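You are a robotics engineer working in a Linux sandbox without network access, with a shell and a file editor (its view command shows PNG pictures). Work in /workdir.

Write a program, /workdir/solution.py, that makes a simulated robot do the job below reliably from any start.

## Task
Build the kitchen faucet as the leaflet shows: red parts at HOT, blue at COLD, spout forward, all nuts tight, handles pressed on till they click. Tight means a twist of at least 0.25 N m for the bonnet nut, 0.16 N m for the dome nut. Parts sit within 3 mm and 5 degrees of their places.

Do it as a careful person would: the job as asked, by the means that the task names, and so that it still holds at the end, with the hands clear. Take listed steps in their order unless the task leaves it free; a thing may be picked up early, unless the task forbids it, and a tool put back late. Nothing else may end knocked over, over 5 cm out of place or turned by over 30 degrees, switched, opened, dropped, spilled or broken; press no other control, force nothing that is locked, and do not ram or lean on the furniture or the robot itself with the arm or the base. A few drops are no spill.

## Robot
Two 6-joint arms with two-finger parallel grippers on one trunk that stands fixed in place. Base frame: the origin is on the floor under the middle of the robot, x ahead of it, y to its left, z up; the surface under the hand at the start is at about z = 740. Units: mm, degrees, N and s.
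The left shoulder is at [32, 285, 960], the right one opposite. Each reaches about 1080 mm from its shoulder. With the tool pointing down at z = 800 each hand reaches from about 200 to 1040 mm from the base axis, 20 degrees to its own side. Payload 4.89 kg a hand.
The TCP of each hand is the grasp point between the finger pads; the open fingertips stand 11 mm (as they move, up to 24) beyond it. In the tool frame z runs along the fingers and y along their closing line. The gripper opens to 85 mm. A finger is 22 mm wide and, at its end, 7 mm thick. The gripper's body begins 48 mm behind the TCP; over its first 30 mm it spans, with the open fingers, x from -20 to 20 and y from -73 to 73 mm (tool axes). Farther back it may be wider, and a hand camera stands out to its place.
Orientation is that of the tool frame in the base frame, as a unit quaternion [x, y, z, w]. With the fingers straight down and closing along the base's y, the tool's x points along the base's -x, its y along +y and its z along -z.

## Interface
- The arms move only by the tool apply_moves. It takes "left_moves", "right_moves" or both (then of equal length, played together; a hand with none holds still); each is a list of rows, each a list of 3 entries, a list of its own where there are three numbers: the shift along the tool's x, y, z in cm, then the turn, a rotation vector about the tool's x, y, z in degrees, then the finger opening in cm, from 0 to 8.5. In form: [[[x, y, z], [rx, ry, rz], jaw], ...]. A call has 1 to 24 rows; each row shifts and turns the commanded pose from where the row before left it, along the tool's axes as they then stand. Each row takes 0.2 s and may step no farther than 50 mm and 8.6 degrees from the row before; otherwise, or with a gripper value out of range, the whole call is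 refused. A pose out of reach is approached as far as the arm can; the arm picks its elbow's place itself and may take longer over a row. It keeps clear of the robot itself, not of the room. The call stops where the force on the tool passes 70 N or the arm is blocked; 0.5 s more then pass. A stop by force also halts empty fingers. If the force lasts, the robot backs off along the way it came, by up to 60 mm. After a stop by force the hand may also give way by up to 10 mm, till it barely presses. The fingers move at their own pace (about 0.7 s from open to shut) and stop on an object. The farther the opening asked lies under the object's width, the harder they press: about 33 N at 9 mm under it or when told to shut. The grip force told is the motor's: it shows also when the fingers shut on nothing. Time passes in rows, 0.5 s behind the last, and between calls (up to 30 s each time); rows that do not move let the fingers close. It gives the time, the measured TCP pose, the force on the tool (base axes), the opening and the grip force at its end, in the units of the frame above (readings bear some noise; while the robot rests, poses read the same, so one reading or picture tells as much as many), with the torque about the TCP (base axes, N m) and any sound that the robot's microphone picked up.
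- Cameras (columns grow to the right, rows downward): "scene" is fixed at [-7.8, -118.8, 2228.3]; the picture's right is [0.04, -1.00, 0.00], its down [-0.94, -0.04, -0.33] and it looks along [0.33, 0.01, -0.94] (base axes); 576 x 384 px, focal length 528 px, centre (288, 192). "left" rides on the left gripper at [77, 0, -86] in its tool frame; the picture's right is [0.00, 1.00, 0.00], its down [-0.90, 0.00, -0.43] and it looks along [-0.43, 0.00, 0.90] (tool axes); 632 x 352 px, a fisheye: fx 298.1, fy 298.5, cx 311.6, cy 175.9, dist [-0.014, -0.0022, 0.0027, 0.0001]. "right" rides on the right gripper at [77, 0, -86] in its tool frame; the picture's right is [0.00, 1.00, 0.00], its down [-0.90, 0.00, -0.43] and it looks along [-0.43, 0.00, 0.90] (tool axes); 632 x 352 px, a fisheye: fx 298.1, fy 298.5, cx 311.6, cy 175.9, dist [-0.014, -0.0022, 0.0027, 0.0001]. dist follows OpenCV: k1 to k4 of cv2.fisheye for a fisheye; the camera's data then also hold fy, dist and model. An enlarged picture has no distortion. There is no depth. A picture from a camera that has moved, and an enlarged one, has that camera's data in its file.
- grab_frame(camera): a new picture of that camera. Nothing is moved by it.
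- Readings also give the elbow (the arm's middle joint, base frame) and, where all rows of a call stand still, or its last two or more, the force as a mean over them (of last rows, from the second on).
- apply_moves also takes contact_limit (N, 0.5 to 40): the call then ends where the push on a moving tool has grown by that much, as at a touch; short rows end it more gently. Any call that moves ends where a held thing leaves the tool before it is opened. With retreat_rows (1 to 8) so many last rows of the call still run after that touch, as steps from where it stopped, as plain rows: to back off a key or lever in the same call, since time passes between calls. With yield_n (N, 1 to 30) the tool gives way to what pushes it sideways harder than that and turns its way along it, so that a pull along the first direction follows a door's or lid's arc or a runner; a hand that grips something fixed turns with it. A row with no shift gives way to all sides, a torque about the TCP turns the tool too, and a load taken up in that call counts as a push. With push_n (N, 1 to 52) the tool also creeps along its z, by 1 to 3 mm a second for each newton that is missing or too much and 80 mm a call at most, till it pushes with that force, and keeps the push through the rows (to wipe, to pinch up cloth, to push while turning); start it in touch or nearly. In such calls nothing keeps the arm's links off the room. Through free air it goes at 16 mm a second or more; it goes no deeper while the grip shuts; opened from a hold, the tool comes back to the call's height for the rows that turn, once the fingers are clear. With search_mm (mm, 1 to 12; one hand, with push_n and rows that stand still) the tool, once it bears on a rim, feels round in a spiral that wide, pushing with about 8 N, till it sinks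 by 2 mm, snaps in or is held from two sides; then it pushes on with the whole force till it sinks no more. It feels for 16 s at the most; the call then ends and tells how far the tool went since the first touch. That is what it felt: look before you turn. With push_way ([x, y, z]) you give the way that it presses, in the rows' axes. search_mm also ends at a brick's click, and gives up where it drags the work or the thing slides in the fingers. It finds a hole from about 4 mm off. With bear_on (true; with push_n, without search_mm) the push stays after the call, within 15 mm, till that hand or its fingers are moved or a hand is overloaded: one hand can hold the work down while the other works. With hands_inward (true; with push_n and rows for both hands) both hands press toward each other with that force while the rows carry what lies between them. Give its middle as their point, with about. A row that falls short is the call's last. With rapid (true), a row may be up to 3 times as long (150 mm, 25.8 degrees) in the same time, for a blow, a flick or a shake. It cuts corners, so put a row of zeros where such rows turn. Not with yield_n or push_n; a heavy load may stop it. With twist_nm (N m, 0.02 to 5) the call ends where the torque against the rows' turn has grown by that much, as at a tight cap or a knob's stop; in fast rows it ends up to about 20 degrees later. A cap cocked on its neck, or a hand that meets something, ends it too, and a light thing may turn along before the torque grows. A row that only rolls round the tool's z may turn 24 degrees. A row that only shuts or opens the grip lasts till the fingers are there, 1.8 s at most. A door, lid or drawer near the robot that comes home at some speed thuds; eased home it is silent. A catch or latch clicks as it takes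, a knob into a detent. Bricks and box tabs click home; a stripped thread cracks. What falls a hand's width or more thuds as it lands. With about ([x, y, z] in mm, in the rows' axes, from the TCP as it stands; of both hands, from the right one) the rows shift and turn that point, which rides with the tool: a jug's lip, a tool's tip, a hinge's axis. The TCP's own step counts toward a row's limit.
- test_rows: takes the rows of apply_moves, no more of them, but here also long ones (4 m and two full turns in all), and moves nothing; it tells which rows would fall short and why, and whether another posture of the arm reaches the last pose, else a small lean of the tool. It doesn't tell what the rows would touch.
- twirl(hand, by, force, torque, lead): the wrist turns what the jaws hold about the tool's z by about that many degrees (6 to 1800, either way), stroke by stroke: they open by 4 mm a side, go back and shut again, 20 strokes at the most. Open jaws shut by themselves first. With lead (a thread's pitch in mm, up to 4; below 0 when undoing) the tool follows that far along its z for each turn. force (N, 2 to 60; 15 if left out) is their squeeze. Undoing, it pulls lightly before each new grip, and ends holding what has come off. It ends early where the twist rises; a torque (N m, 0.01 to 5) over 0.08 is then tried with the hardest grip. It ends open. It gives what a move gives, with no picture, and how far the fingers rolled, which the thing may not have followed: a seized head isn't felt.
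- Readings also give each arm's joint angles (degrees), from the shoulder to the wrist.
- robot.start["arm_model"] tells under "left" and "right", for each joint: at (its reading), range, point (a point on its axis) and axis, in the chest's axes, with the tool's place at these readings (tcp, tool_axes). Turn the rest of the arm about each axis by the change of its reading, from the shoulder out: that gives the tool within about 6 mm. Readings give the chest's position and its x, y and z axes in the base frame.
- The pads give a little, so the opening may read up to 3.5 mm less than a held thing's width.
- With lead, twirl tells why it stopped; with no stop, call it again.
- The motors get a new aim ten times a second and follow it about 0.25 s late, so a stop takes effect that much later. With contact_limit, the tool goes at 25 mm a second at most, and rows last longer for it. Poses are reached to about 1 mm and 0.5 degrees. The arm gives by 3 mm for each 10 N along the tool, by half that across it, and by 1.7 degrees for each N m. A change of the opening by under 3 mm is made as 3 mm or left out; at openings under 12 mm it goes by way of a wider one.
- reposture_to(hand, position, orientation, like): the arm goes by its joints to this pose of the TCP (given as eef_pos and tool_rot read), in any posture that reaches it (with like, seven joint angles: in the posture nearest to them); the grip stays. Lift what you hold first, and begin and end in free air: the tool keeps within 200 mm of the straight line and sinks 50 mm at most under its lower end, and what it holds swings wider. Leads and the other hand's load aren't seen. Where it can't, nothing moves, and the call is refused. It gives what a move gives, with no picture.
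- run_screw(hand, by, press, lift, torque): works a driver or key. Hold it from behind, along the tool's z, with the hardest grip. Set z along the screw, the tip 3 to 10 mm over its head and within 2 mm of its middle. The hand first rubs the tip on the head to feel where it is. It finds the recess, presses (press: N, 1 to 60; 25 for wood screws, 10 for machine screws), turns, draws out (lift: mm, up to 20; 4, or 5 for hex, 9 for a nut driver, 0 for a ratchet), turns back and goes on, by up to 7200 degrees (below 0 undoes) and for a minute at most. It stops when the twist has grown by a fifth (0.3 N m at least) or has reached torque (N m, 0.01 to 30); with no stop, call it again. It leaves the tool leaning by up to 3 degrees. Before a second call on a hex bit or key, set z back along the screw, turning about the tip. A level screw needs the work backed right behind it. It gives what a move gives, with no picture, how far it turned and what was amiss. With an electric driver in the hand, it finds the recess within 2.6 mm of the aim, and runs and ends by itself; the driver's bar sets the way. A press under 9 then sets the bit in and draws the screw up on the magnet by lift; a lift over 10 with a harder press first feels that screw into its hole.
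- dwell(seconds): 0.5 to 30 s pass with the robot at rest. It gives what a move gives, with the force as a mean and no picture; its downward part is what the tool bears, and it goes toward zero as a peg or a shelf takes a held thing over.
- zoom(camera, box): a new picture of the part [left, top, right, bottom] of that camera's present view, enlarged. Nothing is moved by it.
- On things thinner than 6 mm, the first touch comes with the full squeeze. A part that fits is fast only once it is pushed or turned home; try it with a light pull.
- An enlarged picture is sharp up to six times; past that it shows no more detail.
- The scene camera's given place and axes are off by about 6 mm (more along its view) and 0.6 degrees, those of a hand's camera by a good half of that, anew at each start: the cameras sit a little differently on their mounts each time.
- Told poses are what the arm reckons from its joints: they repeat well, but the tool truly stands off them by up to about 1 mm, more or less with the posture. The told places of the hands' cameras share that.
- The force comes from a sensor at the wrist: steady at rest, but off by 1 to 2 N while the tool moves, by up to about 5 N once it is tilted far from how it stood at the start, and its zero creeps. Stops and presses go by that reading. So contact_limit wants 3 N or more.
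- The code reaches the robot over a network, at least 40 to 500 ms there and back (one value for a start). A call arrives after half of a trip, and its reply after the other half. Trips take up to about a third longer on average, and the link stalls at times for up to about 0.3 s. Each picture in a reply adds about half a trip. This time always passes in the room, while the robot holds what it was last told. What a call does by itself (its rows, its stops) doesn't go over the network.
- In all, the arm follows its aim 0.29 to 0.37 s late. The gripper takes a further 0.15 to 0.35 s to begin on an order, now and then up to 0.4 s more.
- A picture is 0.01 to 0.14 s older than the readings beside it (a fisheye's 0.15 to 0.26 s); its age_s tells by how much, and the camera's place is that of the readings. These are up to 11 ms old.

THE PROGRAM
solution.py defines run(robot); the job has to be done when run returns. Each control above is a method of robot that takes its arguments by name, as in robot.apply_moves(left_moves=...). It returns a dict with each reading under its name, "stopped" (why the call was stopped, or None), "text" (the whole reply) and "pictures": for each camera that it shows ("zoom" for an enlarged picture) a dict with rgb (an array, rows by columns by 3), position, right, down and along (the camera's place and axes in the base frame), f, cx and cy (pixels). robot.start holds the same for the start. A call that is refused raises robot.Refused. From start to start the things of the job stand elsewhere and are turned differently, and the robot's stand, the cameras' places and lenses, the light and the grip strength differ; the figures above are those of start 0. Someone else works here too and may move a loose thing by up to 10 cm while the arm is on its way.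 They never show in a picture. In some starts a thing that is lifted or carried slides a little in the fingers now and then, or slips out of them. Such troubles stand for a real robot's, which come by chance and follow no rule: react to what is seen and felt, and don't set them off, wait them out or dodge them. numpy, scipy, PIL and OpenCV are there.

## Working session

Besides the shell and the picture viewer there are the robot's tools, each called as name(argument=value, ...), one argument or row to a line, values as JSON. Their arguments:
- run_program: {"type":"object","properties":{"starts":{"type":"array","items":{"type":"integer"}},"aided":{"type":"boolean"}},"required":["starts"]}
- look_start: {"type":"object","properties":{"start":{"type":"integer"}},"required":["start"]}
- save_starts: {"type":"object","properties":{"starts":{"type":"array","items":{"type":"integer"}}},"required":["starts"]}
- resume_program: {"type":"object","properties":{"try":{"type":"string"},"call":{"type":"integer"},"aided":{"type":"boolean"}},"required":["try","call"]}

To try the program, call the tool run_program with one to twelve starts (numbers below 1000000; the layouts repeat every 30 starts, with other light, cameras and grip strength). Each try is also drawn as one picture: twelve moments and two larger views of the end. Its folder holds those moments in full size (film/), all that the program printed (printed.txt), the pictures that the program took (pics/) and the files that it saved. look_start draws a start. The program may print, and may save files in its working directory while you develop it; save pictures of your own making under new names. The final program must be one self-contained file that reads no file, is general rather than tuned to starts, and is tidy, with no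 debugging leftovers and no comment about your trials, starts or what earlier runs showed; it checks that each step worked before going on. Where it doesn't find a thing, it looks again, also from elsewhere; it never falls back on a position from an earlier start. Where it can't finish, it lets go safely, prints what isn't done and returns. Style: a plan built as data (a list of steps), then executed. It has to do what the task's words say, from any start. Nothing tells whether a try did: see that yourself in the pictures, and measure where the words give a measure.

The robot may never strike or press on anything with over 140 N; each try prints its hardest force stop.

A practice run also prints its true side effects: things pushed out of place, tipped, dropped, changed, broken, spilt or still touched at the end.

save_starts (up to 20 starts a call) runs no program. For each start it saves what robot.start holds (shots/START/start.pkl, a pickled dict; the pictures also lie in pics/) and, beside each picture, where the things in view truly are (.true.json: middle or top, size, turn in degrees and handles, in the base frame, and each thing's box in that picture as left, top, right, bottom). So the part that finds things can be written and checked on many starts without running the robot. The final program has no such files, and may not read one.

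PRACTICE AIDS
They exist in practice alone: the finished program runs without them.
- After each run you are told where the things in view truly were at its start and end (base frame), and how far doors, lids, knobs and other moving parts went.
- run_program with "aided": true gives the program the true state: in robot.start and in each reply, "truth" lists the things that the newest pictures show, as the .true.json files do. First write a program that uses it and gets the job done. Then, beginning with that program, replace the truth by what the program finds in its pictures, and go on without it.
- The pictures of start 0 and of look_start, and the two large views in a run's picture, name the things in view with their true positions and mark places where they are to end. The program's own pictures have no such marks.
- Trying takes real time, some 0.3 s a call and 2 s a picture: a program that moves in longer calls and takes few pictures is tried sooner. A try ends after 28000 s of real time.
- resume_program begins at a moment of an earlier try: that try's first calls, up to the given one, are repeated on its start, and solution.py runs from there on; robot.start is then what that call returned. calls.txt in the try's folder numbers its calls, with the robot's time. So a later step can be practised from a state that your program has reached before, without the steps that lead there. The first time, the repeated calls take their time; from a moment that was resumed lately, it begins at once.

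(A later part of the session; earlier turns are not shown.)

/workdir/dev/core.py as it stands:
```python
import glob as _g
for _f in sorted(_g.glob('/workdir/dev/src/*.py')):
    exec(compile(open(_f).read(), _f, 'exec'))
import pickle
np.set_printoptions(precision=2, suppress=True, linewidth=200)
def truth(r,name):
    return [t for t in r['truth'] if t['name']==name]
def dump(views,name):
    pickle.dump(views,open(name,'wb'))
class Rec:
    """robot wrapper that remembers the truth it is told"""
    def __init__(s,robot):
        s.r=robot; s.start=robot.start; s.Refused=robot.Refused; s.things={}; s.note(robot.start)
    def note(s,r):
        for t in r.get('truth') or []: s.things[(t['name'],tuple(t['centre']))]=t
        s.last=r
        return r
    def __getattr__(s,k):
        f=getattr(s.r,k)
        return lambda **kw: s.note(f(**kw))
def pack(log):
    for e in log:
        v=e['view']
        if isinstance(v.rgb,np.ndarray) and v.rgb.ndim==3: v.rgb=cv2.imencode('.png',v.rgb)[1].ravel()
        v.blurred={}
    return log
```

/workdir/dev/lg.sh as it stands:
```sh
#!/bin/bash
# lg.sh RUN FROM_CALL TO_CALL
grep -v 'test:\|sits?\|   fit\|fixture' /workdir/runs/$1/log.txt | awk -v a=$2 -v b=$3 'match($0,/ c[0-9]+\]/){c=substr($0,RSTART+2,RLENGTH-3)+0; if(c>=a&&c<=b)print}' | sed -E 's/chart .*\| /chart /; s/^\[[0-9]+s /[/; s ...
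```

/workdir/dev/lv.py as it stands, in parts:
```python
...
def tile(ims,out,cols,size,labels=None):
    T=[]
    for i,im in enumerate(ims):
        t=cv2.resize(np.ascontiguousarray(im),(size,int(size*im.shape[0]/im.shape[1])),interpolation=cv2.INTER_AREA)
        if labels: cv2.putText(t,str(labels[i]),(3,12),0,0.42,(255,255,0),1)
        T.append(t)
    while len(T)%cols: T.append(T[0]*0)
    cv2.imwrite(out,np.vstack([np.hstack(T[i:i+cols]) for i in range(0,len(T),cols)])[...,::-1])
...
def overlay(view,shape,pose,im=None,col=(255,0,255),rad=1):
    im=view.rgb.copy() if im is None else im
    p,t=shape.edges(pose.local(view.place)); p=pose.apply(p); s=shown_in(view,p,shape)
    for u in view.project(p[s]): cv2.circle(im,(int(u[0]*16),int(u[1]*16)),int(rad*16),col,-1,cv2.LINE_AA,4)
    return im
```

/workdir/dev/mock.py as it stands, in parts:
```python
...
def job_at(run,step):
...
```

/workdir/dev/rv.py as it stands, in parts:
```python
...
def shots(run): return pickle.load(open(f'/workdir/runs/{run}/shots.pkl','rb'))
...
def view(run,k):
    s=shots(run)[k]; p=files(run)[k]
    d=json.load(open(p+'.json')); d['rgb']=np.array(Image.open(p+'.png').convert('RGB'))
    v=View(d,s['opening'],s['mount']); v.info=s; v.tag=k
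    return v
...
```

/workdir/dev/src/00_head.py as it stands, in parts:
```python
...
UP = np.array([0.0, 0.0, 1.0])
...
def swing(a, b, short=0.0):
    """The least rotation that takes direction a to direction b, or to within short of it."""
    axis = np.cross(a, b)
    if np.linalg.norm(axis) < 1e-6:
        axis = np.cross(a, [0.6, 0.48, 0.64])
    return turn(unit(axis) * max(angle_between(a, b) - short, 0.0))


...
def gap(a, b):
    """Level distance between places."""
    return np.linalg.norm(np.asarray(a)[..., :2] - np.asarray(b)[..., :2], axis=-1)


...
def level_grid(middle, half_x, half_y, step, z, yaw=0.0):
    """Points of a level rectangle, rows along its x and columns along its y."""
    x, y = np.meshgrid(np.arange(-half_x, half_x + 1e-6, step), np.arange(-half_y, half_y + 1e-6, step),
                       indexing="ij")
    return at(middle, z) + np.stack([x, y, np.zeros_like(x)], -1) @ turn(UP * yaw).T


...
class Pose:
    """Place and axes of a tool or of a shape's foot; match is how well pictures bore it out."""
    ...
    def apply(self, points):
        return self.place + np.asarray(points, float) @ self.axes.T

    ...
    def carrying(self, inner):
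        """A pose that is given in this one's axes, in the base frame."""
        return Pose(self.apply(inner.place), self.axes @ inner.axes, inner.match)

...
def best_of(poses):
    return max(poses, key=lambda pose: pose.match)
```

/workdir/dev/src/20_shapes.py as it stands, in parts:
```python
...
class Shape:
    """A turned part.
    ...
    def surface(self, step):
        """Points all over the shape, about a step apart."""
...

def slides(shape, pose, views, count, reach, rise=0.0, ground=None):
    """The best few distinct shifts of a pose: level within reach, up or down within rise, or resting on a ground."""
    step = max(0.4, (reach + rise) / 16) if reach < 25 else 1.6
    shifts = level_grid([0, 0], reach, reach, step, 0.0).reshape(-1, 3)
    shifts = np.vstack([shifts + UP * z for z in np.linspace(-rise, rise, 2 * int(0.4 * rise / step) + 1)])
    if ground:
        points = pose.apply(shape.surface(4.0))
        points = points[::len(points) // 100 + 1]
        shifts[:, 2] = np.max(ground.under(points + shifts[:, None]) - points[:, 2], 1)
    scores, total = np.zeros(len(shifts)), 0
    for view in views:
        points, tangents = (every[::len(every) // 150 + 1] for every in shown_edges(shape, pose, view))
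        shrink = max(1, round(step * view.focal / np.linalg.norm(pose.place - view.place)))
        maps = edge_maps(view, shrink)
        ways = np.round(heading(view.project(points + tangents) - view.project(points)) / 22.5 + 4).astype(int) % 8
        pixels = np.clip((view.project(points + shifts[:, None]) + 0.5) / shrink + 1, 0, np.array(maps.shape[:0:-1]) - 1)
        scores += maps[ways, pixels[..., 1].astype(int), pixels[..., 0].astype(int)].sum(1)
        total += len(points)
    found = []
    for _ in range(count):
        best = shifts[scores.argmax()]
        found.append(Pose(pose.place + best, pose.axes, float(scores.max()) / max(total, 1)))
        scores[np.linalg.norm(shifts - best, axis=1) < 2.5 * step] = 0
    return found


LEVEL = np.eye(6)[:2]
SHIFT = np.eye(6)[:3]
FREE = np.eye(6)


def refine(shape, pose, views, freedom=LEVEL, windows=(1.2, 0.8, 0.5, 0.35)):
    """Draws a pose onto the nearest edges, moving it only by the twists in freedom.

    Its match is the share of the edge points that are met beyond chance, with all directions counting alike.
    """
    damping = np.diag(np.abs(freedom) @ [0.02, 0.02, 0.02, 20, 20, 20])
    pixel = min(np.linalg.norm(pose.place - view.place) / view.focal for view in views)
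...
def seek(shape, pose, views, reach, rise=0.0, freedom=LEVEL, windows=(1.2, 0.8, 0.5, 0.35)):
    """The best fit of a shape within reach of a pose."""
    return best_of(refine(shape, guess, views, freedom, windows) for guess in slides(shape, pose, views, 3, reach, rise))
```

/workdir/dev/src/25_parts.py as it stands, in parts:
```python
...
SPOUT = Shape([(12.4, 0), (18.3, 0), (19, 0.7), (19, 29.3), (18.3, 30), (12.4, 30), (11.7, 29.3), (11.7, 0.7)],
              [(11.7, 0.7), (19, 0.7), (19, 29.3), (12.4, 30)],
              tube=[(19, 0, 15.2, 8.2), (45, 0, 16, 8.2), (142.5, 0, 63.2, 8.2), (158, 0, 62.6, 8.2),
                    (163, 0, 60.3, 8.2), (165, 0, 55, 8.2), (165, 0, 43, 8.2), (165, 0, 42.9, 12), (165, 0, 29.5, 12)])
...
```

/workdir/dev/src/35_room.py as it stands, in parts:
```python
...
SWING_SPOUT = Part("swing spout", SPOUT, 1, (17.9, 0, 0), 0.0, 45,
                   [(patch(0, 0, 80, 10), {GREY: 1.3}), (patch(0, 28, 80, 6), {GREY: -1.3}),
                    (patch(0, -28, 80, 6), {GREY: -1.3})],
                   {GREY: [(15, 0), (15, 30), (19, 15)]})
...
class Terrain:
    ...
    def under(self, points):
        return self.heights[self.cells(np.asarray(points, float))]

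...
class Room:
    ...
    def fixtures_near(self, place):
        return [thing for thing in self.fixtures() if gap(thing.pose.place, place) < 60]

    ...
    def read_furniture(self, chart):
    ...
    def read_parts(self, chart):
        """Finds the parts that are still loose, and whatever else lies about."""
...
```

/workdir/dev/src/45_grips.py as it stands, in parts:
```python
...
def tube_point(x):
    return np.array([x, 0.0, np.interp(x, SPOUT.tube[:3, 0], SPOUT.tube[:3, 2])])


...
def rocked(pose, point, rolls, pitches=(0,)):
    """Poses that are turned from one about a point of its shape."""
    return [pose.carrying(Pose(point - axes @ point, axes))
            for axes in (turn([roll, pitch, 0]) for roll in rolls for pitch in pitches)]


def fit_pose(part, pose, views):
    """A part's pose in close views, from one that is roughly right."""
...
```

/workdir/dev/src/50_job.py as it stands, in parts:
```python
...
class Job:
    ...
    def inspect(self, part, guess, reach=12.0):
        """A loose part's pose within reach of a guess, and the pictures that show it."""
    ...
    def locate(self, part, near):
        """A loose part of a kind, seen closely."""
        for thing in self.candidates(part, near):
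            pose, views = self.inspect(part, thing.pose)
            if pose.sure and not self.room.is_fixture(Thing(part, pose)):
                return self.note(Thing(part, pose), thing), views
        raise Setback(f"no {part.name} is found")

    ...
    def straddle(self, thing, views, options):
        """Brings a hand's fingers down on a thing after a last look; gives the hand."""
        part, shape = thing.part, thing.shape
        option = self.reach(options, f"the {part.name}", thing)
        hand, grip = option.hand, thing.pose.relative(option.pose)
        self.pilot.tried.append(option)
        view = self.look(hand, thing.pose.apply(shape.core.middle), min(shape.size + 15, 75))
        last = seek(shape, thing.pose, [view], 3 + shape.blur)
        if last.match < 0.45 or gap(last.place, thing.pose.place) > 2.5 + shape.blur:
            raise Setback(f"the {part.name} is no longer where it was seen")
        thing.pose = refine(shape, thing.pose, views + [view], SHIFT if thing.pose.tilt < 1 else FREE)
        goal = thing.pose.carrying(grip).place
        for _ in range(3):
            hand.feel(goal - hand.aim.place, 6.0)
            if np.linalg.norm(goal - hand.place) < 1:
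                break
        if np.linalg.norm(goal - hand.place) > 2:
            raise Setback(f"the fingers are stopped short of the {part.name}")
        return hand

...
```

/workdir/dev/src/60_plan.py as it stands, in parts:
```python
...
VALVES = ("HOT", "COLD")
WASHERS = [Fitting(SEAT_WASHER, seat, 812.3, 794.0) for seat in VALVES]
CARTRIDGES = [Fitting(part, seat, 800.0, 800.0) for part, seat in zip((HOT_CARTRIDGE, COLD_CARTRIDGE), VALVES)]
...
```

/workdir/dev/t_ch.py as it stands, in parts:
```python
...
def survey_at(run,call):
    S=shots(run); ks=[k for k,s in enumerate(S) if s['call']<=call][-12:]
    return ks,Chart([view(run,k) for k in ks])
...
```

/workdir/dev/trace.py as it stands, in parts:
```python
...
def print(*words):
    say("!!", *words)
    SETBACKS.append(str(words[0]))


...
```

```bash
cd /workdir; cat dev/src/40_motion.py dev/src/45_grips.py; cp -r dev/src /tmp/src_bak7; ls runs | tail -20; cat dev/drop.py; cat dev/t_ch.py; cat dev/two.sh
```

```text
# ---------------------------------------------------------------- moving about

PARKING = np.array([380.0, 520.0, 1080.0])
FLIGHT_LEVEL = TABLE + 120.0
CARRY_LEVEL = TABLE + 52.0
RETREAT = 45.0


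@functools.cache
def gripper_points(*openings):
    """Points all through the gripper at these openings, its camera and its flange, in the tool's axes."""
    boxes = [box for opening in openings for box in finger_boxes(opening)[:-1]]
    boxes += [finger_boxes(85.0)[-1], ([55, -28, -125], [100, 28, -72]), ([-42, -42, -200], [42, 42, -110])]
    points = []
    for low, high in boxes:
        step = 3.5 if high[2] > 0 else 12.0
        ticks = [np.linspace(a, b, int((b - a) / step) + 2) for a, b in zip(low, high)]
        points.append(np.stack(np.meshgrid(*ticks), -1).reshape(-1, 3))
    return np.vstack(points)


def arm_points(hand, pose, openings):
    """Points of the gripper and of the forearm's underside, with the tool at a pose."""
    wrist, back, plane = hand.wrist(pose.place, pose.axes)
    forearm = level_grid(wrist + plane @ [-70, 60 * hand.side, 0], 220, 110, 20.0,
                         wrist[2] - 58 - 100 * max(back[2], 0), heading(plane[:, 0]))
    return np.vstack([pose.apply(gripper_points(*openings)), forearm.reshape(-1, 3)])


@dataclass
class Option:
    """A pose for a tool, the fingers' openings there, and the last straight stretch that leads to it."""
    cost: float
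    hand: Hand
    pose: Pose
    openings: tuple
    runup: np.ndarray = field(default_factory=lambda: np.zeros(3))

    @property
    def start(self):
        return Pose(self.pose.place - self.runup, self.pose.axes)

    @property
    def exits(self):
        """A round from the pose along the ways by which the tool may leave: back along the fingers, or up."""
        places = [self.pose.place, self.pose.apply(-RETREAT * UP)]
        places += [at(place, max(place[2], FLIGHT_LEVEL)) for place in places[::-1]] + places[:1]
        return [Pose(place, self.pose.axes) for place in places] if self.runup.any() else [self.pose]

    def like(self, other, angle):
        return (np.linalg.norm(self.pose.place - other.pose.place) < 15
                and np.linalg.norm(turn_of(self.pose.axes.T @ other.pose.axes)) < angle)


def cheapest(options, *extras):
    """Options in the order of their whole cost; the extra costs are worked out only where they matter."""
    heap = sorted((option.cost, k, 0) for k, option in enumerate(options))
    while heap:
        cost, k, stage = heapq.heappop(heap)
        if stage == len(extras):
            yield options[k]
        elif (extra := extras[stage](options[k])) < 40:
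            heapq.heappush(heap, (cost + extra, k, stage + 1))


class Pilot:
    """Takes the hands about, clear of each other and of all that the room holds.

    tried: grips that were tried before; where a thing still lies there, other ones are preferred.
    """

    def __init__(self, room, hands):
        self.room, self.hands, self.tried = room, hands, []

    def approach(self, options, aside=None):
        """Goes to the start of the best option that is clear and within reach, and gives that option or None."""
        terrain = self.room.terrain(aside)
        layers = [(terrain.widened(margin), weight, clear) for margin, weight, clear in
                  ((1, 500.0, 1.0), (4, 7.0, -1.5), (9, 2.0, -1.5))]

        def effort(option):
            hand, goal = option.hand, option.pose
            spin = abs(hand.twist(goal.place, goal.axes) - hand.twist(hand.place, hand.axes))
            return (max(hand.strain(pose.place, pose.axes) for pose in [option.start] + option.exits[:2]) + spin / 150
                    + gap(goal.place, hand.place) / 500 + gap(goal.place, hand.base) / 500
                    + 4 * sum(option.like(other, 32) for other in self.tried))

        def risk(option):
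            points = arm_points(option.hand, option.pose, option.openings)
            points = np.vstack([points - share * option.runup for share in (0.0, 0.3, 1.0)])
            return sum(weight * ramp(np.max(layer.under(points) - points[:, 2]), clear, clear + 4)
                       for layer, weight, clear in layers)

        refused = {hand: [] for hand in self.hands}
        for option in cheapest(options, effort, risk):
            hand = option.hand
            if len(refused[hand]) >= 16 or any(option.like(other, 12) for other in refused[hand]):
                continue
            self.make_way(hand)
            route = self.route(hand, option.start, option.openings[0])
            if hand.reaches(route, option.exits):
                if not hand.load:
                    hand.jaw = option.openings[0]
                hand.follow(route)
                return option
            refused[hand].append(option)
        return None

    def make_way(self, hand):
        for other in self.hands:
            if other is not hand:
                self.park(other)

    def park(self, hand):
        goal = Pose(PARKING * [1, hand.side, 1], tool())
        if np.linalg.norm(hand.place - goal.place) > 10:
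            hand.follow(self.route(hand, goal, hand.jaw))

    def route(self, hand, goal, opening):
        """Poses that lead up, across at a safe height and down to a goal; round the leaflet if that is shorter."""
        terrain = self.room.terrain().widened(16)
        routes = [self.crossing(hand, [], goal, opening, terrain)]
        top = max(pose.place[2] for pose in routes[0])
        if "leaflet" in self.room.furniture and top > max(hand.place[2], goal.place[2], TABLE + 220) + 1:
            left, right, front = self.room.furniture["leaflet"].apply([[-110, 330, 0], [-110, -330, 0], [-250, 0, 0]])
            routes += [self.crossing(hand, vias, goal, opening, terrain)
                       for vias in ([left], [right], [front], [left, right], [right, left])]
        route = min(routes, key=lambda poses: np.abs(np.diff([pose.place for pose in poses], axis=0) * [1, 1, 3]).sum())
        rise = [Pose(place, hand.axes) for place in subdivided(np.array([hand.place, route[1].place]), 18.0)]
        sink = [Pose(place, goal.axes) for place in subdivided(np.array([route[-2].place, goal.place]), 18.0)]
        return (rise[1:] + rise[-1:] if len(rise) > 2 else []) + route[2:-1] + (sink if len(sink) > 2 else [goal])

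    @staticmethod
    def crossing(hand, vias, goal, opening, terrain):
        """The hand's pose, poses along a line through the vias that keep over the terrain, and the goal."""
        start = hand.pose
        line = np.array([start.place, *vias, goal.place])
        lengths = np.concatenate([[0], np.cumsum(gap(line[1:], line[:-1]) + 1e-3)])
        spin = abs(hand.twist(goal.place, goal.axes) - hand.twist(start.place, start.axes))
        shares = np.linspace(0, 1, int(max(lengths[-1] / 30, (spin + angle_between(start.axis, goal.axis)) / 7)) + 2)
        places = np.stack([np.interp(shares * lengths[-1], lengths, line[:, k]) for k in range(3)], -1)
        places[:, 2] = np.interp(shares, [0, 1], line[[0, -1], 2])
        least = np.minimum(np.interp(shares, [0, 1], gap(line[[0, -1]], hand.base)), 320)
        outward = (places - hand.base) * [1, 1, 0]
        places += unit(outward) * np.maximum(least - gap(places, hand.base), 0)[:, None]
        poses = [Pose(*pair) for pair in zip(places, hand.between(start, goal, places, shares))]
        levels = []
        for pose in poses:
            points = arm_points(hand, pose, (float(round(hand.opening)), opening))
            if hand.load:
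                points = np.vstack([points, pose.carrying(hand.held).apply(hand.load.shape.surface(5.0))])
            rise = np.max(np.maximum(terrain.under(points) + 14, CARRY_LEVEL) - points[:, 2])
            levels.append(max(pose.place[2] + rise, 0.0 if hand.load else FLIGHT_LEVEL))
        levels = np.maximum(places[:, 2], ndimage.grey_dilation(levels, structure=-12.0 * np.maximum(
            np.abs(np.arange(-12, 13)) - 1, 0), mode="nearest"))
        return [start] + [Pose(at(pose.place, level), pose.axes) for pose, level in zip(poses, levels)] + [goal]


# ---------------------------------------------------------------- ways to grip and to lie

SHORTFALLS = {0: 0, 5: 1, 10: 2, 15: 3, 20: 5, 30: 8, 90: 15, 100: 18}
SPOUT_ROLLS = {0: 0, 5: 1, 10: 2, 15: 4, 20: 7, 90: 18}


def tube_point(x):
    return np.array([x, 0.0, np.interp(x, SPOUT.tube[:3, 0], SPOUT.tube[:3, 2])])


def gripping_at(point, axes, width, across=0.0, depth=0.0):
    """The tool pose that has a point between the pads, a depth behind the fingertips."""
    return Pose(point - axes @ [across, 0.0, tip_length(width) - depth], axes)


def straight_grip(part):
    """The tool's pose in a part's axes in which it is mounted."""
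    if part is SWING_SPOUT:
        return gripping_at(tube_point(60), tool(), part.wall[0], depth=8.0)
    return gripping_at(UP * part.bite, tool(), part.wall[0])


@functools.cache
def spout_stance(roll):
    """The vertical in the spout's axes when it rests on both its ends, rolled by an angle."""
    ups = turn(np.outer(np.arange(-20, 20, 0.25), [0, 1, 0])) @ turn([-roll, 0, 0]) @ UP
    return ups[((SPOUT.surface(3.0) - SPOUT.middle) @ ups.T).min(0).argmax()]


def stances(part, held):
    """Tool axes in which a load may be set down, each with a cost that grows as the load falls short of upright."""
    axes = DOWNWARD @ held.axes
    if part is SWING_SPOUT:
        swings = [(cost, swing(axes @ spout_stance(np.copysign(roll, axes[2, 1])), UP))
                  for roll, cost in SPOUT_ROLLS.items()]
    else:
        axis = axes[:, 2] * (-1 if part.reversible and axes[2, 2] < 0 else 1)
        swings = [(cost, swing(axis, UP, short)) for short, cost in SHORTFALLS.items()]
    for cost, rotation in swings:
        slant = angle_between(rotation[:, 2], UP)
        if slant < 61:
            yield cost + 4 * ramp(slant, 50, 60), rotation @ DOWNWARD


def spout_grips():
    """Grips on the spout's tube in which the hand's camera sees the hub; those are best that can stand it up."""
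    width = SWING_SPOUT.wall[0]
    for x, roll, spin, lean, depth in itertools.product((32, 60, 70, 85, 100, 115), range(-170, 181, 10), (0, 180),
                                                        (0, -15, 15, -30, 30), (8, 5, 3)):
        axes = turn(unit(tube_point(x + 1) - tube_point(x)) * roll) @ tool(spin, lean)
        grip = gripping_at(tube_point(x), axes, width, depth=depth)
        sights = grip.local(SPOUT.core.middle) + [[0, 0, 0], [0, 0, 40]] - CAMERA_PLACE
        if angle_between(sights, CAMERA_AXES[:, 2]).max() < 27:
            gripper = grip.apply(gripper_points(width + 1.0, width + 9.0))
            if not SPOUT.core.contains(gripper).any():
                standing = next((cost for cost, axes in stances(SWING_SPOUT, grip.inverse)
                                 if lying(SPOUT, axes @ grip.axes.T, np.zeros(3)).apply(gripper)[:, 2].min() > 1), 24)
                yield standing + abs(x - 60) / 12 + abs(roll) / 8 + abs(lean) / 10 + (8 - depth) / 3, grip


@functools.cache
def grips(part):
    """Tool poses in a part's axes that hold it well, each with a cost that grows with its slant."""
    if part is SWING_SPOUT:
        return list(spout_grips())
    width, low, high = part.wall
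    wall = np.linspace(low, high, 25)[:, None] * UP
    fingers = gripper_points(width + 1.0)
    found = []
    for lean, across, higher in itertools.product(range(-170, 181, 10), (0, -4, 4, -8, 8), (0, 1.5, 3, 5, 8)):
        grip = gripping_at(wall[12], tool(0, lean), width, across, wall[12, 2] - part.bite - higher)
        x, _, z = grip.local(wall).T
        held = np.mean((np.abs(x) < 10) & (z < tip_length(width)))
        if held * (high - low) > 3.4 and not part.shape.contains(grip.apply(fingers)).any():
            found.append((abs(lean) / 8 + abs(across) / 8 + higher / 4 + 3 * (1 - held), grip))
    least = min(cost for cost, _ in found)
    return [(cost - least, Pose(turn(UP * spin) @ grip.place, turn(UP * spin) @ grip.axes))
            for cost, grip in found for spin in range(0, 360, 15)]


def is_straight(part, grip):
    """Whether a part that is gripped so can be mounted."""
    if part is SWING_SPOUT:
        return grip.axes[0, 0] < 0 and grip.place[0] < 78 and angle_between(grip.axis, -UP) < 17
    return angle_between(grip.axis, -UP) < 11


def lying(shape, axes, spot):
    """The pose in which a shape with these axes rests on a spot."""
    return Pose(spot - at(axes @ shape.middle, (shape.surface(3.0) @ axes[2]).min()), axes)


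def judged(part, pose, views):
    """A pose whose match is lessened where the part's paint is not borne out."""
    shares = []
    for paint, circles in part.paint.items():
        points, hits = circle_points(circles, 24), []
        placed = pose.apply(points)
        for view in views:
            shown = ~part.shape.core.hides(points, pose.local(view.place)) & shown_in(view, placed, part.shape)
            hits.extend(tints(sample(view.rgb, view.project(placed[None])))[paint][0, shown])
        if len(hits) > 8:
            shares.append(np.mean(hits))
    return Pose(pose.place, pose.axes, pose.match * float(ramp(min(shares, default=0.0), 0.3, 0.7)))


def rocked(pose, point, rolls, pitches=(0,)):
    """Poses that are turned from one about a point of its shape."""
    return [pose.carrying(Pose(point - axes @ point, axes))
            for axes in (turn([roll, pitch, 0]) for roll in rolls for pitch in pitches)]


def fit_pose(part, pose, views):
    """A part's pose in close views, from one that is roughly right."""
    shape = part.shape
    if part is SWING_SPOUT:
        for rolls in ((0, -15, 15, -30, 30, -80, 80), (0, -4, 4, -8, 8)):
            pose = best_of(seek(shape, guess, views, 10, 8, FREE, (4, 3, 2, 1.2, 1.2))
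                           for guess in rocked(pose, shape.middle, rolls))
        return pose
    upright = judged(part, seek(shape, Pose(pose.place), views, 8, 4, SHIFT), views)
    free = judged(part, squared(shape, seek(shape, pose, views, 8, 4, FREE), views), views)
    return free if free.match > upright.match + 0.03 else upright


def squared(shape, pose, views):
    """A turned part's pose, made upright if it nearly is."""
    return refine(shape, Pose(pose.place), views, SHIFT) if pose.tilt < 3 else pose


def search_poses(part, spot, views, ground, reach):
    """The likeliest poses of a turned part that lies or leans in any way within reach of a spot."""
    shape, spot = part.shape, at(spot, ground.under(level_grid(spot, 12, 12, 2.0, TABLE)).max())
    guesses = [judged(part, slides(shape, lying(shape, swing(UP, axis), spot), views, 1, reach, 0, ground)[0], views)
               for axis in directions(130) if axis[2] > -0.1 or not part.reversible]
    for guess in sorted(guesses, key=lambda guess: -guess.match)[:10]:
        pose = seek(shape, guess, views, 4, 6, FREE, (2, 1.5, 1.2, 0.8, 0.5, 0.35))
        if part.reversible and pose.tilt > 90:
            pose = pose.carrying(Pose(UP * shape.height, DOWNWARD, pose.match))
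        yield judged(part, squared(shape, pose, views), views)


def fit_fixture(fixture, views):
    return seek(fixture.shape, fixture.pose, views, 8, windows=(0.8, 0.5, 0.35))


def fit_swing(pose, views):
    """The pose of the spout on its post, however it is swung."""
    guess = best_of(slides(SPOUT, Pose(pose.place, turn(UP * yaw) @ pose.axes), views, 1, 1.6)[0]
                    for yaw in np.arange(-66, 67, 0.75))
    return refine(SPOUT, guess, views, FREE, (2, 1.2, 0.8, 0.5))


def holds_washer(valve, views):
    """Whether a valve's bore is dark, and its rim bright all round."""
    circles = valve.apply(circle_points([(r, VALVE.height) for r in (4, 6, 8, 12.6)], 24).reshape(4, -1, 3))
    reds = [sample(view.rgb, view.project(circles))[..., 0] for view in views]
    return all(np.median(red[:3]) < 0.35 * np.percentile(red[3], 15) for red in reds)
025_start71
025_start73
025_start94
025_start96
026_start126
026_start74
026_start75
026_start76
026_start77
026_start78
026_start79
026_start99
027_start107
027_start108
027_start129
027_start156
027_start90
027_start91
027_start92
027_start93


# ---------------------------------------------------------------- development: parts are let fall on purpose
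_follow, DROPPED, CHANCE, SPOUT_DROPS = Hand.follow, {}, 0.3, 1
RNG = np.random.default_rng()


def follow(hand, stops, *a, **k):
    step = NOW["step"]
    if hand.load and sys._getframe(1).f_code.co_name == "approach" and sys._getframe(3).f_code.co_name == "bring":
        spout = hand.load is SWING_SPOUT
        DROPPED[step] = DROPPED.get(step, 0) + 1
        if DROPPED[step] <= (SPOUT_DROPS if spout else 1) and (spout or RNG.random() < CHANCE):
            rows = hand.rows(stops, 45.0)
            cut = int(RNG.integers(4, max(min(len(rows) - 2, 26), 5))) if not spout else len(rows) - int(RNG.integers(4, 12))
            rows = rows[:cut - 2] + [[r[0], r[1], (hand.load.wall[0] + 12) / 10] for r in rows[cut - 2:cut + 2]]
            for first in range(0, len(rows), 24):
                hand.read(hand.robot.apply_moves(**{hand.name + "_moves": rows[first:first + 24]}))
            say("  LET FALL", hand.load.name, "row", cut, hand.load_pose.place)
            hand.set_jaw(hand.jaw)
    return _follow(hand, stops, *a, **k)


Hand.follow = follow
"""t_ch.py RUN CALL STEP: the chart of the survey that ended at a call"""
import sys; sys.path.insert(0,'/workdir/dev')
from mock import *
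np.set_printoptions(precision=1,suppress=True,linewidth=200)
def survey_at(run,call):
    S=shots(run); ks=[k for k,s in enumerate(S) if s['call']<=call][-12:]
    return ks,Chart([view(run,k) for k in ks])
if __name__=='__main__':
    run,call,step=sys.argv[1],int(sys.argv[2]),int(sys.argv[3])
    ks,C=survey_at(run,call); j=job_at(run,step); j.room.read_furniture(C); j.room.read_parts(C)
    print(ks,[(t.part and t.part.name,t.pose.place) for t in j.room.loose])
    grid=level_grid([600,0],500,898,2.5,TABLE+6)
    col=C.colours(grid)
    img=np.dstack([col[...,GREY],col[...,GREEN],col[...,BLACK]+0.5*col[...,WOOD]+col[...,BLUE]])
    img=(np.clip(img,0,1)*255).astype(np.uint8)
    ok=(j.room.inset.under(grid)>14).astype(np.uint8)
    img[cv2.morphologyEx(ok,cv2.MORPH_GRADIENT,np.ones((3,3)))>0]=255
    top=img[::-1,::-1]
    p=np.array([float(a) for a in sys.argv[4:7]])
    V=sorted(C.views,key=lambda v:gap(v.place,p))[:3]
    crops=[cv2.resize(cv2.getRectSubPix(v.rgb,(160,160),tuple(map(float,v.project(p)))),(240,240)) for v in V]
    Image.fromarray(np.vstack([top[:,:719],np.hstack(crops)[:,:719]])).save('/tmp/ch.png')
#!/bin/bash
# two.sh SCRIPT ARGS: runs both halves
s=$1; shift
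OMP_NUM_THREADS=1 python3 $s 0 2 "$@" > /tmp/a.txt 2>&1 &
OMP_NUM_THREADS=1 python3 $s 1 2 "$@" > /tmp/b.txt 2>&1
wait; cat /tmp/a.txt /tmp/b.txt
```

```bash
cd /workdir; cat > /tmp/e1.py <<'EOF'
import sys; sys.path.insert(0,'dev'); from edit import sub
sub('50_job.py',
("""            pose, views = self.inspect(part, thing.pose)
            if pose.sure and""","""            pose, views = self.inspect(part, thing.pose)
            if not pose.sure and part is not SWING_SPOUT:
                pose, views = self.inspect(part, thing.pose, 45.0)
            if pose.sure and"""),
("""        last = seek(shape, thing.pose, [view], 3 + shape.blur)
        if last.match < 0.45 or gap(last.place, thing.pose.place) > 2.5 + shape.blur:""",
"""        last = seek(shape, thing.pose, [view], 3 + 3 * shape.blur)
        if last.match < 0.45 - 0.1 * shape.blur or gap(last.place, thing.pose.place) > 2.5 + 3 * shape.blur:"""))
sub('60_plan.py',("812.3, 794.0","812.9, 794.0"))
sub('45_grips.py',("90: 15, 100: 18}","90: 15, 100: 18, 180: 30}"),
("(0, 1.5, 3, 5, 8))","(0, 0.7, 1.5, 3, 5, 8))"),
("if held * (high - low) > 3.4 and","if held * (high - low) > min(3.4, 0.6 * (high - low)) and"))
EOF
python3 /tmp/e1.py; cat dev/mock.py | head -60; cat dev/rv.py; dev/lg.sh 027_start93 700 800 | head -80
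```

```text
"""a room and hands rebuilt from a traced run, for trying the planner offline"""
import sys; sys.path.insert(0,'/workdir/dev')
from rv import *
ORDER=[s[2] for s in PLAN if s[1] is Job.mount]
PARTS={p.name:p for p in TURNED_PARTS+(SWING_SPOUT,)}
class Bot:
    start=pickle.load(open('/workdir/shots/0/start.pkl','rb'))
    class Refused(Exception): pass
def job_at(run,step):
    S=states(run); st=S[step]; job=Job(Bot()); room=job.room
    room.furniture={k:Pose(*p) for k,p in st['furniture'].items()}; room.seats=dict(st['seats'])
    room.ground,room.inset=Terrain(S[4]['ground']),Terrain(S[4]['inset'])
    room.loose=[Thing(PARTS[n],Pose(p,a)) for n,p,a in st['loose'] if n]
    room.mounted=[s[2] for s in PLAN[:step] if s[1] is Job.mount]
    for h in job.hands: h.place=PARKING*[1,h.side,1]; h.axes=tool(); h.aim=h.pose
    return job
"""views of a traced run"""
import sys, json; sys.path.insert(0,'/workdir/dev')
from lv import *
from PIL import Image
import functools, glob
@functools.cache
def shots(run): return pickle.load(open(f'/workdir/runs/{run}/shots.pkl','rb'))
def states(run):
    out=[]
    with open(f'/workdir/runs/{run}/states.pkl','rb') as f:
        while True:
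            try: out.append(pickle.load(f))
            except EOFError: return out
@functools.cache
def files(run): return sorted((f[:-5] for f in glob.glob(f'/workdir/runs/{run}/pics/*_zoom.json')),key=lambda f:int(f.split('/')[-1].split('_')[0]))
def view(run,k):
    s=shots(run)[k]; p=files(run)[k]
    d=json.load(open(p+'.json')); d['rgb']=np.array(Image.open(p+'.png').convert('RGB'))
    v=View(d,s['opening'],s['mount']); v.info=s; v.tag=k
    return v
def sheet(items,out,cols=4,size=380):
    tile([view(r,k).rgb for r,k in items],out,cols,size,[f'{r[-2:]} v{k}' for r,k in items])
[c701] inspect [358.7 -11.7 755.5] tilt 0.0 m 0.86 true [359.0, -11.0, 757.0] tilt 0 
[c704] last [358.9 -11.5 755.5] tilt 0.0 m 0.88 moved 0.3 v203 
[c705] straddle left [358.7 -11.7 755.4] tilt 0.0 m 0.91 tool [358.7 -11.8 778 ] yaw -90 tilt 0 jaw 50 v203 
[c707] grasp open 36.0 held [ 0.3 0.1 22.6] m 0.80 slant 0 able ['left', 'right'] 
[c712] seat [515 -50.3 790 ] yaw -90 v205 
[c714] watch [515.2 -50.2 841.1] tilt 0.0 m 0.77 held [ 0.5 0 22.6] v206 
[c717] watch [515.4 -49.9 791.8] tilt 0.0 m 0.66 held [ 0.7 0 22.6] v207 
[c717] lower ok [515.4 -49.9 791.8] 
[c725] sits True true [359.0, -11.0, 757.0] tilt 0 
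[c725] == clear the way for the spout
[c725] == mount the swing spout at POST
[c733] inspect [ 549.6 -395 758.7] tilt 16.5 m 0.88 true [521.0, -477.0, 775.0] tilt 17 
[c737] last [ 550.1 -395.4 758.7] tilt 16.5 m 1.20 moved 0.6 v212 
[c738] straddle right [ 549.6 -395.5 758.7] tilt 15.5 m 0.97 tool [ 525.5 -459.3 780.4] yaw -110 tilt 17 jaw 32 v212 
[c740] grasp open 18.0 held [59 0.3 40.5] m 0.85 slant 1 able ['left', 'right'] 
[c744] LET FALL swing spout row 63 [517.2 -89.2 871.1]
[c745] !! mount the swing spout at POST: the swing spout slipped out of the right hand
[c790] chart swing_spout[476 -76.]0.78 dome_nut[438 358.]0.99 
```

```bash
cd /workdir; dev/lg.sh 027_start93 790 1200 | head -40; python3 dev/t_ch.py 027_start93 790 20 447 -53 788; tail -30 runs/027_start93/printed.txt | cut -c1-250; ls runs/027_start93
```

```text
[c790] chart swing_spout[476 -76.]0.78 dome_nut[438 358.]0.99 
[c802] inspect [515.5 -51.7 788.4] tilt 7.2 m 0.27 true [447.0, -53.0, 788.0] tilt 91 
[c802] sits False true [447.0, -53.0, 788.0] tilt 91 
[c808] inspect [490.1 -69 812.4] tilt 101.3 m 0.30 true [447.0, -53.0, 788.0] tilt 91 
[c846] chart swing_spout[475 -77.]0.78 dome_nut[438 358.]0.99 
[c852] inspect [486.7 -70.8 817.2] tilt 111.8 m 0.37 true [447.0, -53.0, 788.0] tilt 91 
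[c858] inspect [ 503.4 -117 806 ] tilt 85.3 m 0.39 true [447.0, -53.0, 788.0] tilt 91 
[c896] chart swing_spout[473 -75.]0.79 dome_nut[436 358.]0.99 
[c902] inspect [493.7 -75.6 805.6] tilt 95.1 m 0.39 true [447.0, -53.0, 788.0] tilt 91 
[c908] inspect [ 503.6 -116.4 807.4] tilt 85.0 m 0.35 true [447.0, -53.0, 788.0] tilt 91 
[c915] inspect [436.6 351.1 721.6] tilt 15.6 m 0.26 true [447.0, -53.0, 788.0] tilt 91 
[c921] inspect [397.7 108.4 745.9] tilt 14.2 m 0.00 true [447.0, -53.0, 788.0] tilt 91 
[c927] inspect [352.3 274 744.5] tilt 11.7 m 0.00 true [447.0, -53.0, 788.0] tilt 91 
[c927] !! mount the swing spout at POST: no swing spout is found
[c969] chart swing_spout[478 -73.]0.78 dome_nut[438 360.]0.99 
[c981] inspect [515.6 -52.7 785.1] tilt 7.5 m 0.33 true [447.0, -53.0, 788.0] tilt 91 
[c981] sits False true [447.0, -53.0, 788.0] tilt 91 
[c987] inspect [493.3 -69.5 807.1] tilt 118.1 m 0.35 true [447.0, -53.0, 788.0] tilt 91 
[c1025] chart swing_spout[475 -75.]0.77 dome_nut[438 360.]0.99 
[c1031] inspect [492.6 -69.8 809.2] tilt 102.8 m 0.43 true [447.0, -53.0, 788.0] tilt 91 
[c1037] inspect [ 503.5 -112.9 792.2] tilt 19.9 m 0.33 true [447.0, -53.0, 788.0] tilt 91 
[c1075] chart swing_spout[474 -78.]0.77 dome_nut[438 358.]0.99 
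[c1081] inspect [485.7 -73.8 756.8] tilt 30.4 m 0.24 true [447.0, -53.0, 788.0] tilt 91 
[c1087] inspect [ 515.5 -118.4 823.6] tilt 84.8 m 0.32 true [447.0, -53.0, 788.0] tilt 91 
[c1094] inspect [437.3 361.4 745.3] tilt 7.5 m 0.15 true [447.0, -53.0, 788.0] tilt 91 
[c1100] inspect [397.6 107.7 747.4] tilt 14.9 m 0.00 true [447.0, -53.0, 788.0] tilt 91 
[c1106] inspect [373.2 256.3 753.6] tilt 6.2 m 0.00 true [447.0, -53.0, 788.0] tilt 91 
[c1106] !! mount the swing spout at POST: no swing spout is found
[c1111] !! Not done: mount the swing spout at POST; mount the slip ring at POST; mount the dome nut at POST; tighten the dome nut at POST; aim the spo
[214, 215, 216, 217, 218, 219, 220, 221, 222, 223, 224, 225] [('swing spout', array([475.5, -76. , 767.1])), ('dome nut', array([438., 358., 740.]))]
6 setbacks; Not done: mount the swing spout at POST; mount the slip ring; real 2274 cpu 257 MB 447
calls.txt
film
film.png
log.txt
moves.txt
pics
printed.txt
shots.pkl
solution.py
states.pkl
```

View /tmp/ch.png

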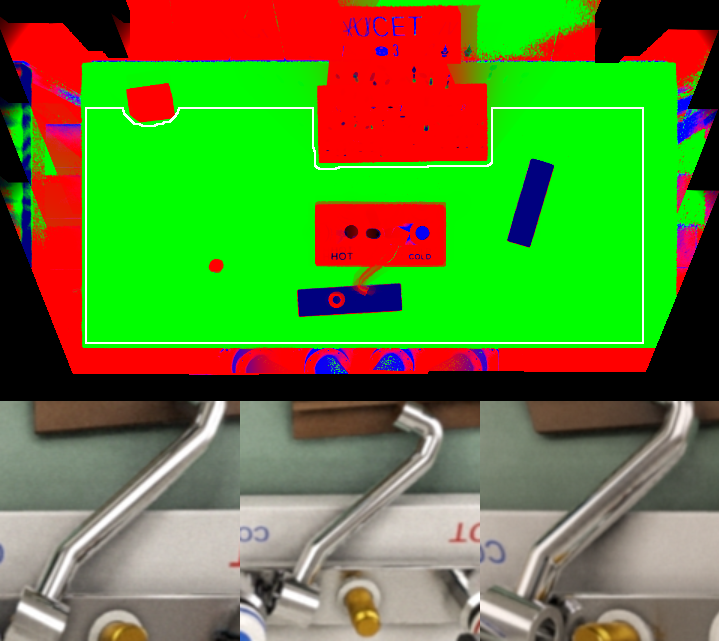

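```bash
cd /workdir; cat dev/lv.py; cat > dev/t_sp.py <<'EOF'
import sys; sys.path.insert(0,'/workdir/dev')
from t_ch import *
run='027_start93'
S=shots(run)
print([(k,s['call']) for k,s in enumerate(S) if 790<s['call']<1090])
print(S[230].keys())
EOF
python3 dev/t_sp.py; python3 - <<'EOF'
import sys; sys.path.insert(0,'/workdir/dev')
from rv import *
S=shots('027_start93'); print(S[230])
EOF
```

```text
import sys; sys.path.insert(0,'/workdir/dev')
from core import *
def tile(ims,out,cols,size,labels=None):
    T=[]
    for i,im in enumerate(ims):
        t=cv2.resize(np.ascontiguousarray(im),(size,int(size*im.shape[0]/im.shape[1])),interpolation=cv2.INTER_AREA)
        if labels: cv2.putText(t,str(labels[i]),(3,12),0,0.42,(255,255,0),1)
        T.append(t)
    while len(T)%cols: T.append(T[0]*0)
    cv2.imwrite(out,np.vstack([np.hstack(T[i:i+cols]) for i in range(0,len(T),cols)])[...,::-1])
def load(path,M=None):
    log,th=pickle.load(open(path,'rb'))
    for e in log:
        e['view'].blurred={}
        if e['view'].rgb.ndim==1: e['view'].rgb=cv2.imdecode(e['view'].rgb,1)
        if M: e['view'].mount_at(M[e['hand']])
    return log,th
def overlay(view,shape,pose,im=None,col=(255,0,255),rad=1):
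    im=view.rgb.copy() if im is None else im
    p,t=shape.edges(pose.local(view.place)); p=pose.apply(p); s=shown_in(view,p,shape)
    for u in view.project(p[s]): cv2.circle(im,(int(u[0]*16),int(u[1]*16)),int(rad*16),col,-1,cv2.LINE_AA,4)
    return im
[(226, 793), (227, 796), (228, 799), (229, 802), (230, 805), (231, 808), (232, 812), (233, 815), (234, 818), (235, 821), (236, 824), (237, 827), (238, 831), (239, 834), (240, 837), (241, 840), (242, 843), (243, 846), (244, 849), (245, 852), (246, 855), (247, 858), (248, 862), (249, 865), (250, 868), (251, 871), (252, 874), (253, 877), (254, 881), (255, 884), (256, 887), (257, 890), (258, 893), (259, 896), (260, 899), (261, 902), (262, 905), (263, 908), (264, 912), (265, 915), (266, 918), (267, 921), (268, 924), (269, 927), (270, 935), (271, 938), (272, 941), (273, 944), (274, 947), (275, 950), (276, 954), (277, 957), (278, 960), (279, 963), (280, 966), (281, 969), (282, 972), (283, 975), (284, 978), (285, 981), (286, 984), (287, 987), (288, 991), (289, 994), (290, 997), (291, 1000), (292, 1003), (293, 1006), (294, 1010), (295, 1013), (296, 1016), (297, 1019), (298, 1022), (299, 1025), (300, 1028), (301, 1031), (302, 1034), (303, 1037), (304, 1041), (305, 1044), (306, 1047), (307, 1050), (308, 1053), (309, 1056), (310, 1060), (311, 1063), (312, 1066), (313, 1069), (314, 1072), (315, 1075), (316, 1078), (317, 1081), (318, 1084), (319, 1087)]
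dict_keys(['call', 'hand', 'mount', 'opening', 'point', 'held'])
{'call': 805, 'hand': 'right', 'mount': array([-5.21, -0.39,  1.59,  0.02, -0.07,  0.13]), 'opening': 85.1, 'point': array([406.87, -16.74, 777.32]), 'held': None}
```

```bash
cd /workdir; cat > dev/t_sp.py <<'EOF'
import sys,time; sys.path.insert(0,'/workdir/dev')
from t_ch import *
run='027_start93'
ks,C=survey_at(run,790); j=job_at(run,20); j.room.read_furniture(C); j.room.read_parts(C)
guess=j.room.loose[0].pose
V=[view(run,k) for k in (230,231)]
for v in V: v.screens=j.room.fixtures_near(v.info['point'])
t=time.time(); pose=fit_pose(SWING_SPOUT,guess,V); print(time.time()-t,pose.match,guess.tilt,pose.tilt)
ims=[overlay(v,SPOUT,pose,overlay(v,SPOUT,guess,col=(0,255,255))) for v in V]
tile(ims,'/tmp/o.png',2,700)
EOF
python3 dev/t_sp.py
```

```text
3.6572234630584717 0.29687756676840066 32.951257464811306 101.30373257746768
```

View /tmp/o.png

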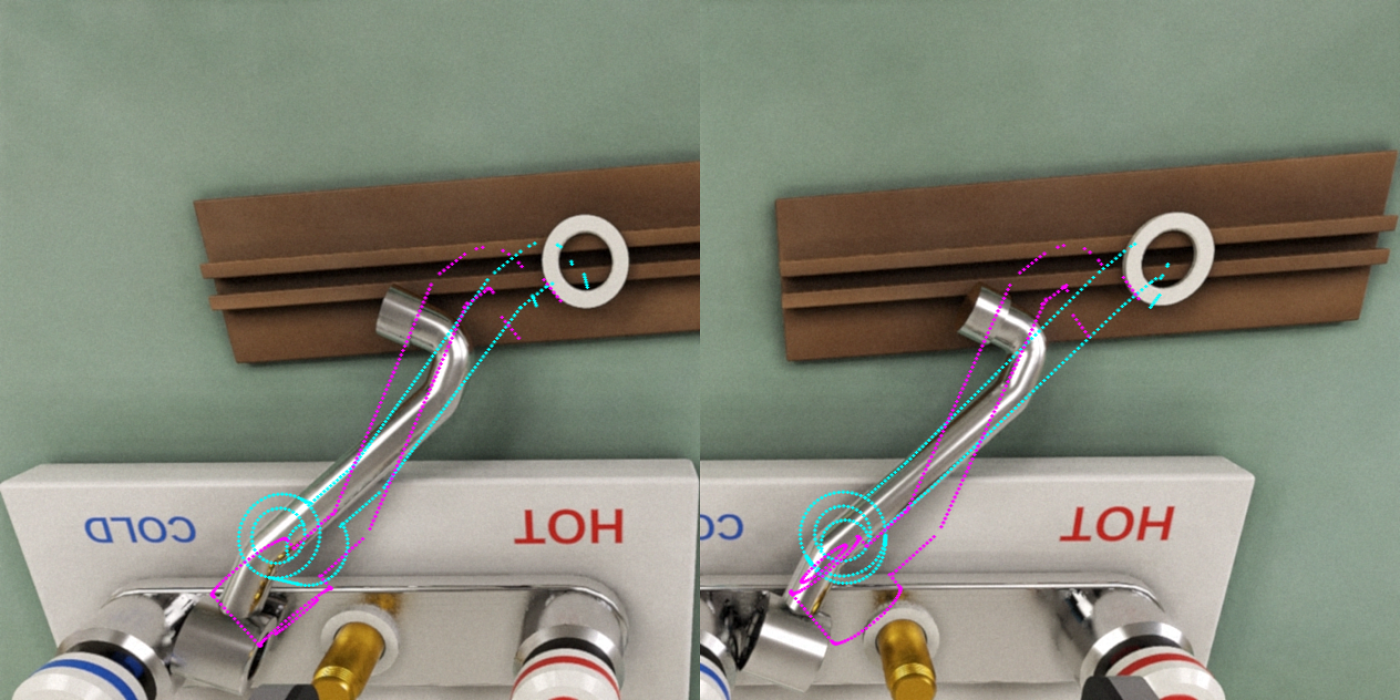

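```bash
cd /workdir; cat > /tmp/e2.py <<'EOF'
import sys; sys.path.insert(0,'dev'); from edit import sub
sub('20_shapes.py',
('''def slides(shape, pose, views, count, reach, rise=0.0, ground=None):
    """The best few distinct shifts of a pose: level within reach, up or down within rise, or resting on a ground."""
    step = max(0.4, (reach + rise) / 16) if reach < 25 else 1.6
    shifts = level_grid([0, 0], reach, reach, step, 0.0).reshape(-1, 3)
    shifts = np.vstack([shifts + UP * z for z in np.linspace(-rise, rise, 2 * int(0.4 * rise / step) + 1)])
    if ground:
        points = pose.apply(shape.surface(4.0))
        points = points[::len(points) // 100 + 1]
        shifts[:, 2] = np.max(ground.under(points + shifts[:, None]) - points[:, 2], 1)
    scores, total''','''def best_shifts(shape, pose, views, count, shifts, step):
    """The few distinct shifts of a pose that meet the most edges; they lie about a step apart."""
    scores, total'''),
('''        scores[np.linalg.norm(shifts - best, axis=1) < 2.5 * step] = 0
    return found
''','''        scores[np.linalg.norm(shifts - best, axis=1) < 2.5 * step] = 0
    return found


def slides(shape, pose, views, count, reach, rise=0.0, ground=None):
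    """The best few shifts of a pose: level within reach, up or down within rise, or resting on a ground."""
    step = max(0.4, (reach + rise) / 16) if reach < 25 else 1.6
    shifts = level_grid([0, 0], reach, reach, step, 0.0).reshape(-1, 3)
    shifts = np.vstack([shifts + UP * z for z in np.linspace(-rise, rise, 2 * int(0.4 * rise / step) + 1)])
    if ground:
        points = pose.apply(shape.surface(4.0))
        points = points[::len(points) // 100 + 1]
        shifts[:, 2] = np.max(ground.under(points + shifts[:, None]) - points[:, 2], 1)
    return best_shifts(shape, pose, views, count, shifts, step)
'''))
EOF
python3 /tmp/e2.py; dev/lg.sh 027_start90 860 975 | cut -c1-170 | head -30
cat > dev/t_sp.py <<'EOF'
import sys,time; sys.path.insert(0,'/workdir/dev')
from t_ch import *
run='027_start93'
ks,C=survey_at(run,790); j=job_at(run,20); j.room.read_furniture(C); j.room.read_parts(C)
guess=j.room.loose[0].pose
PIPE=Shape([(0,0),(8.2,0),(8.2,100),(0,100)],[]); PIPE.blur=1.2
a,b=tube_point(48),tube_point(140)
PP=Pose(a,swing(UP,b-a))
ims=[]
for k in (230,244,260,286,302,318):
    V=[view(run,k+i) for i in (0,1)]
    for v in V: v.screens=j.room.fixtures_near(v.info['point'])
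    t=time.time()
    g=guess.carrying(PP)
    pipe=best_of(seek(PIPE,p,V,12,25,FREE,(4,3,2,1.2,1.2)) for p in rocked(g,UP*50,(0,-12,12),(0,-12,12)))
    print(k,time.time()-t,pipe.match,pipe.apply(UP*50),pipe.axis)
    ims+=[overlay(v,PIPE,pipe,rad=2) for v in V]
tile(ims,'/tmp/o.png',4,350)
EOF
python3 dev/t_sp.py
```

```text
[c886] chart swing_spout[498 -18.]0.80 dome_nut[674 350.]1.00 
[c898] inspect [550.3 -35.7 798 ] tilt 68.4 m 0.31 true [479.0, -2.0, 797.0] tilt 28 
[c898] sits False true [479.0, -2.0, 797.0] tilt 28 
[c904] inspect [508 -16.4 787.8] tilt 25.7 m 0.44 true [479.0, -2.0, 797.0] tilt 28 
[c943] chart swing_spout[511 -36.]0.80 dome_nut[674 350.]0.99 
[c949] inspect [530.7 -52.7 791.4] tilt 30.5 m 0.59 true [479.0, -2.0, 797.0] tilt 28 
[c953] last [532.4 -54.2 791.4] tilt 30.5 m 0.62 moved 2.3 v271 
[c954] straddle right [530.8 -52.7 791.6] tilt 30.5 m 0.59 tool [468.1 1.4 807.9] yaw 131 tilt 30 jaw 32 v271 
[c956] grasp open 18.1 held [69.7 -1.2 48.6] m 0.31 slant 0 able ['left', 'right'] (cpu 16)
[c961] seat [549.3 -6.1 790 ] yaw 179 v273 
[c963] !! mount the swing spout at POST: the swing spout has slid in the fingers
[c971] set down [ 415.2 -353.3 746.9] tilt 10.3 m 0.31 tool tilt 10 yaw 100 
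230 0.9632353782653809 0.0 [410.9 -15.  774.8] [-0.7  0.7  0.2]
244 0.8078937530517578 0.0 [409.8 -13.6 774.9] [-0.7  0.7  0.1]
260 0.8858048915863037 0.0 [411.6 -14.6 775.7] [-0.7  0.7  0.3]
286 0.8680300712585449 0.0 [411.6 -14.6 776.5] [-0.7  0.7  0.2]
302 0.2846379280090332 0.0 [388.7 -20.7 749.6] [-0.8  0.6  0.1]
318 0.26336073875427246 0.0 [388.7 -20.7 749.6] [-0.8  0.6  0.1]
```

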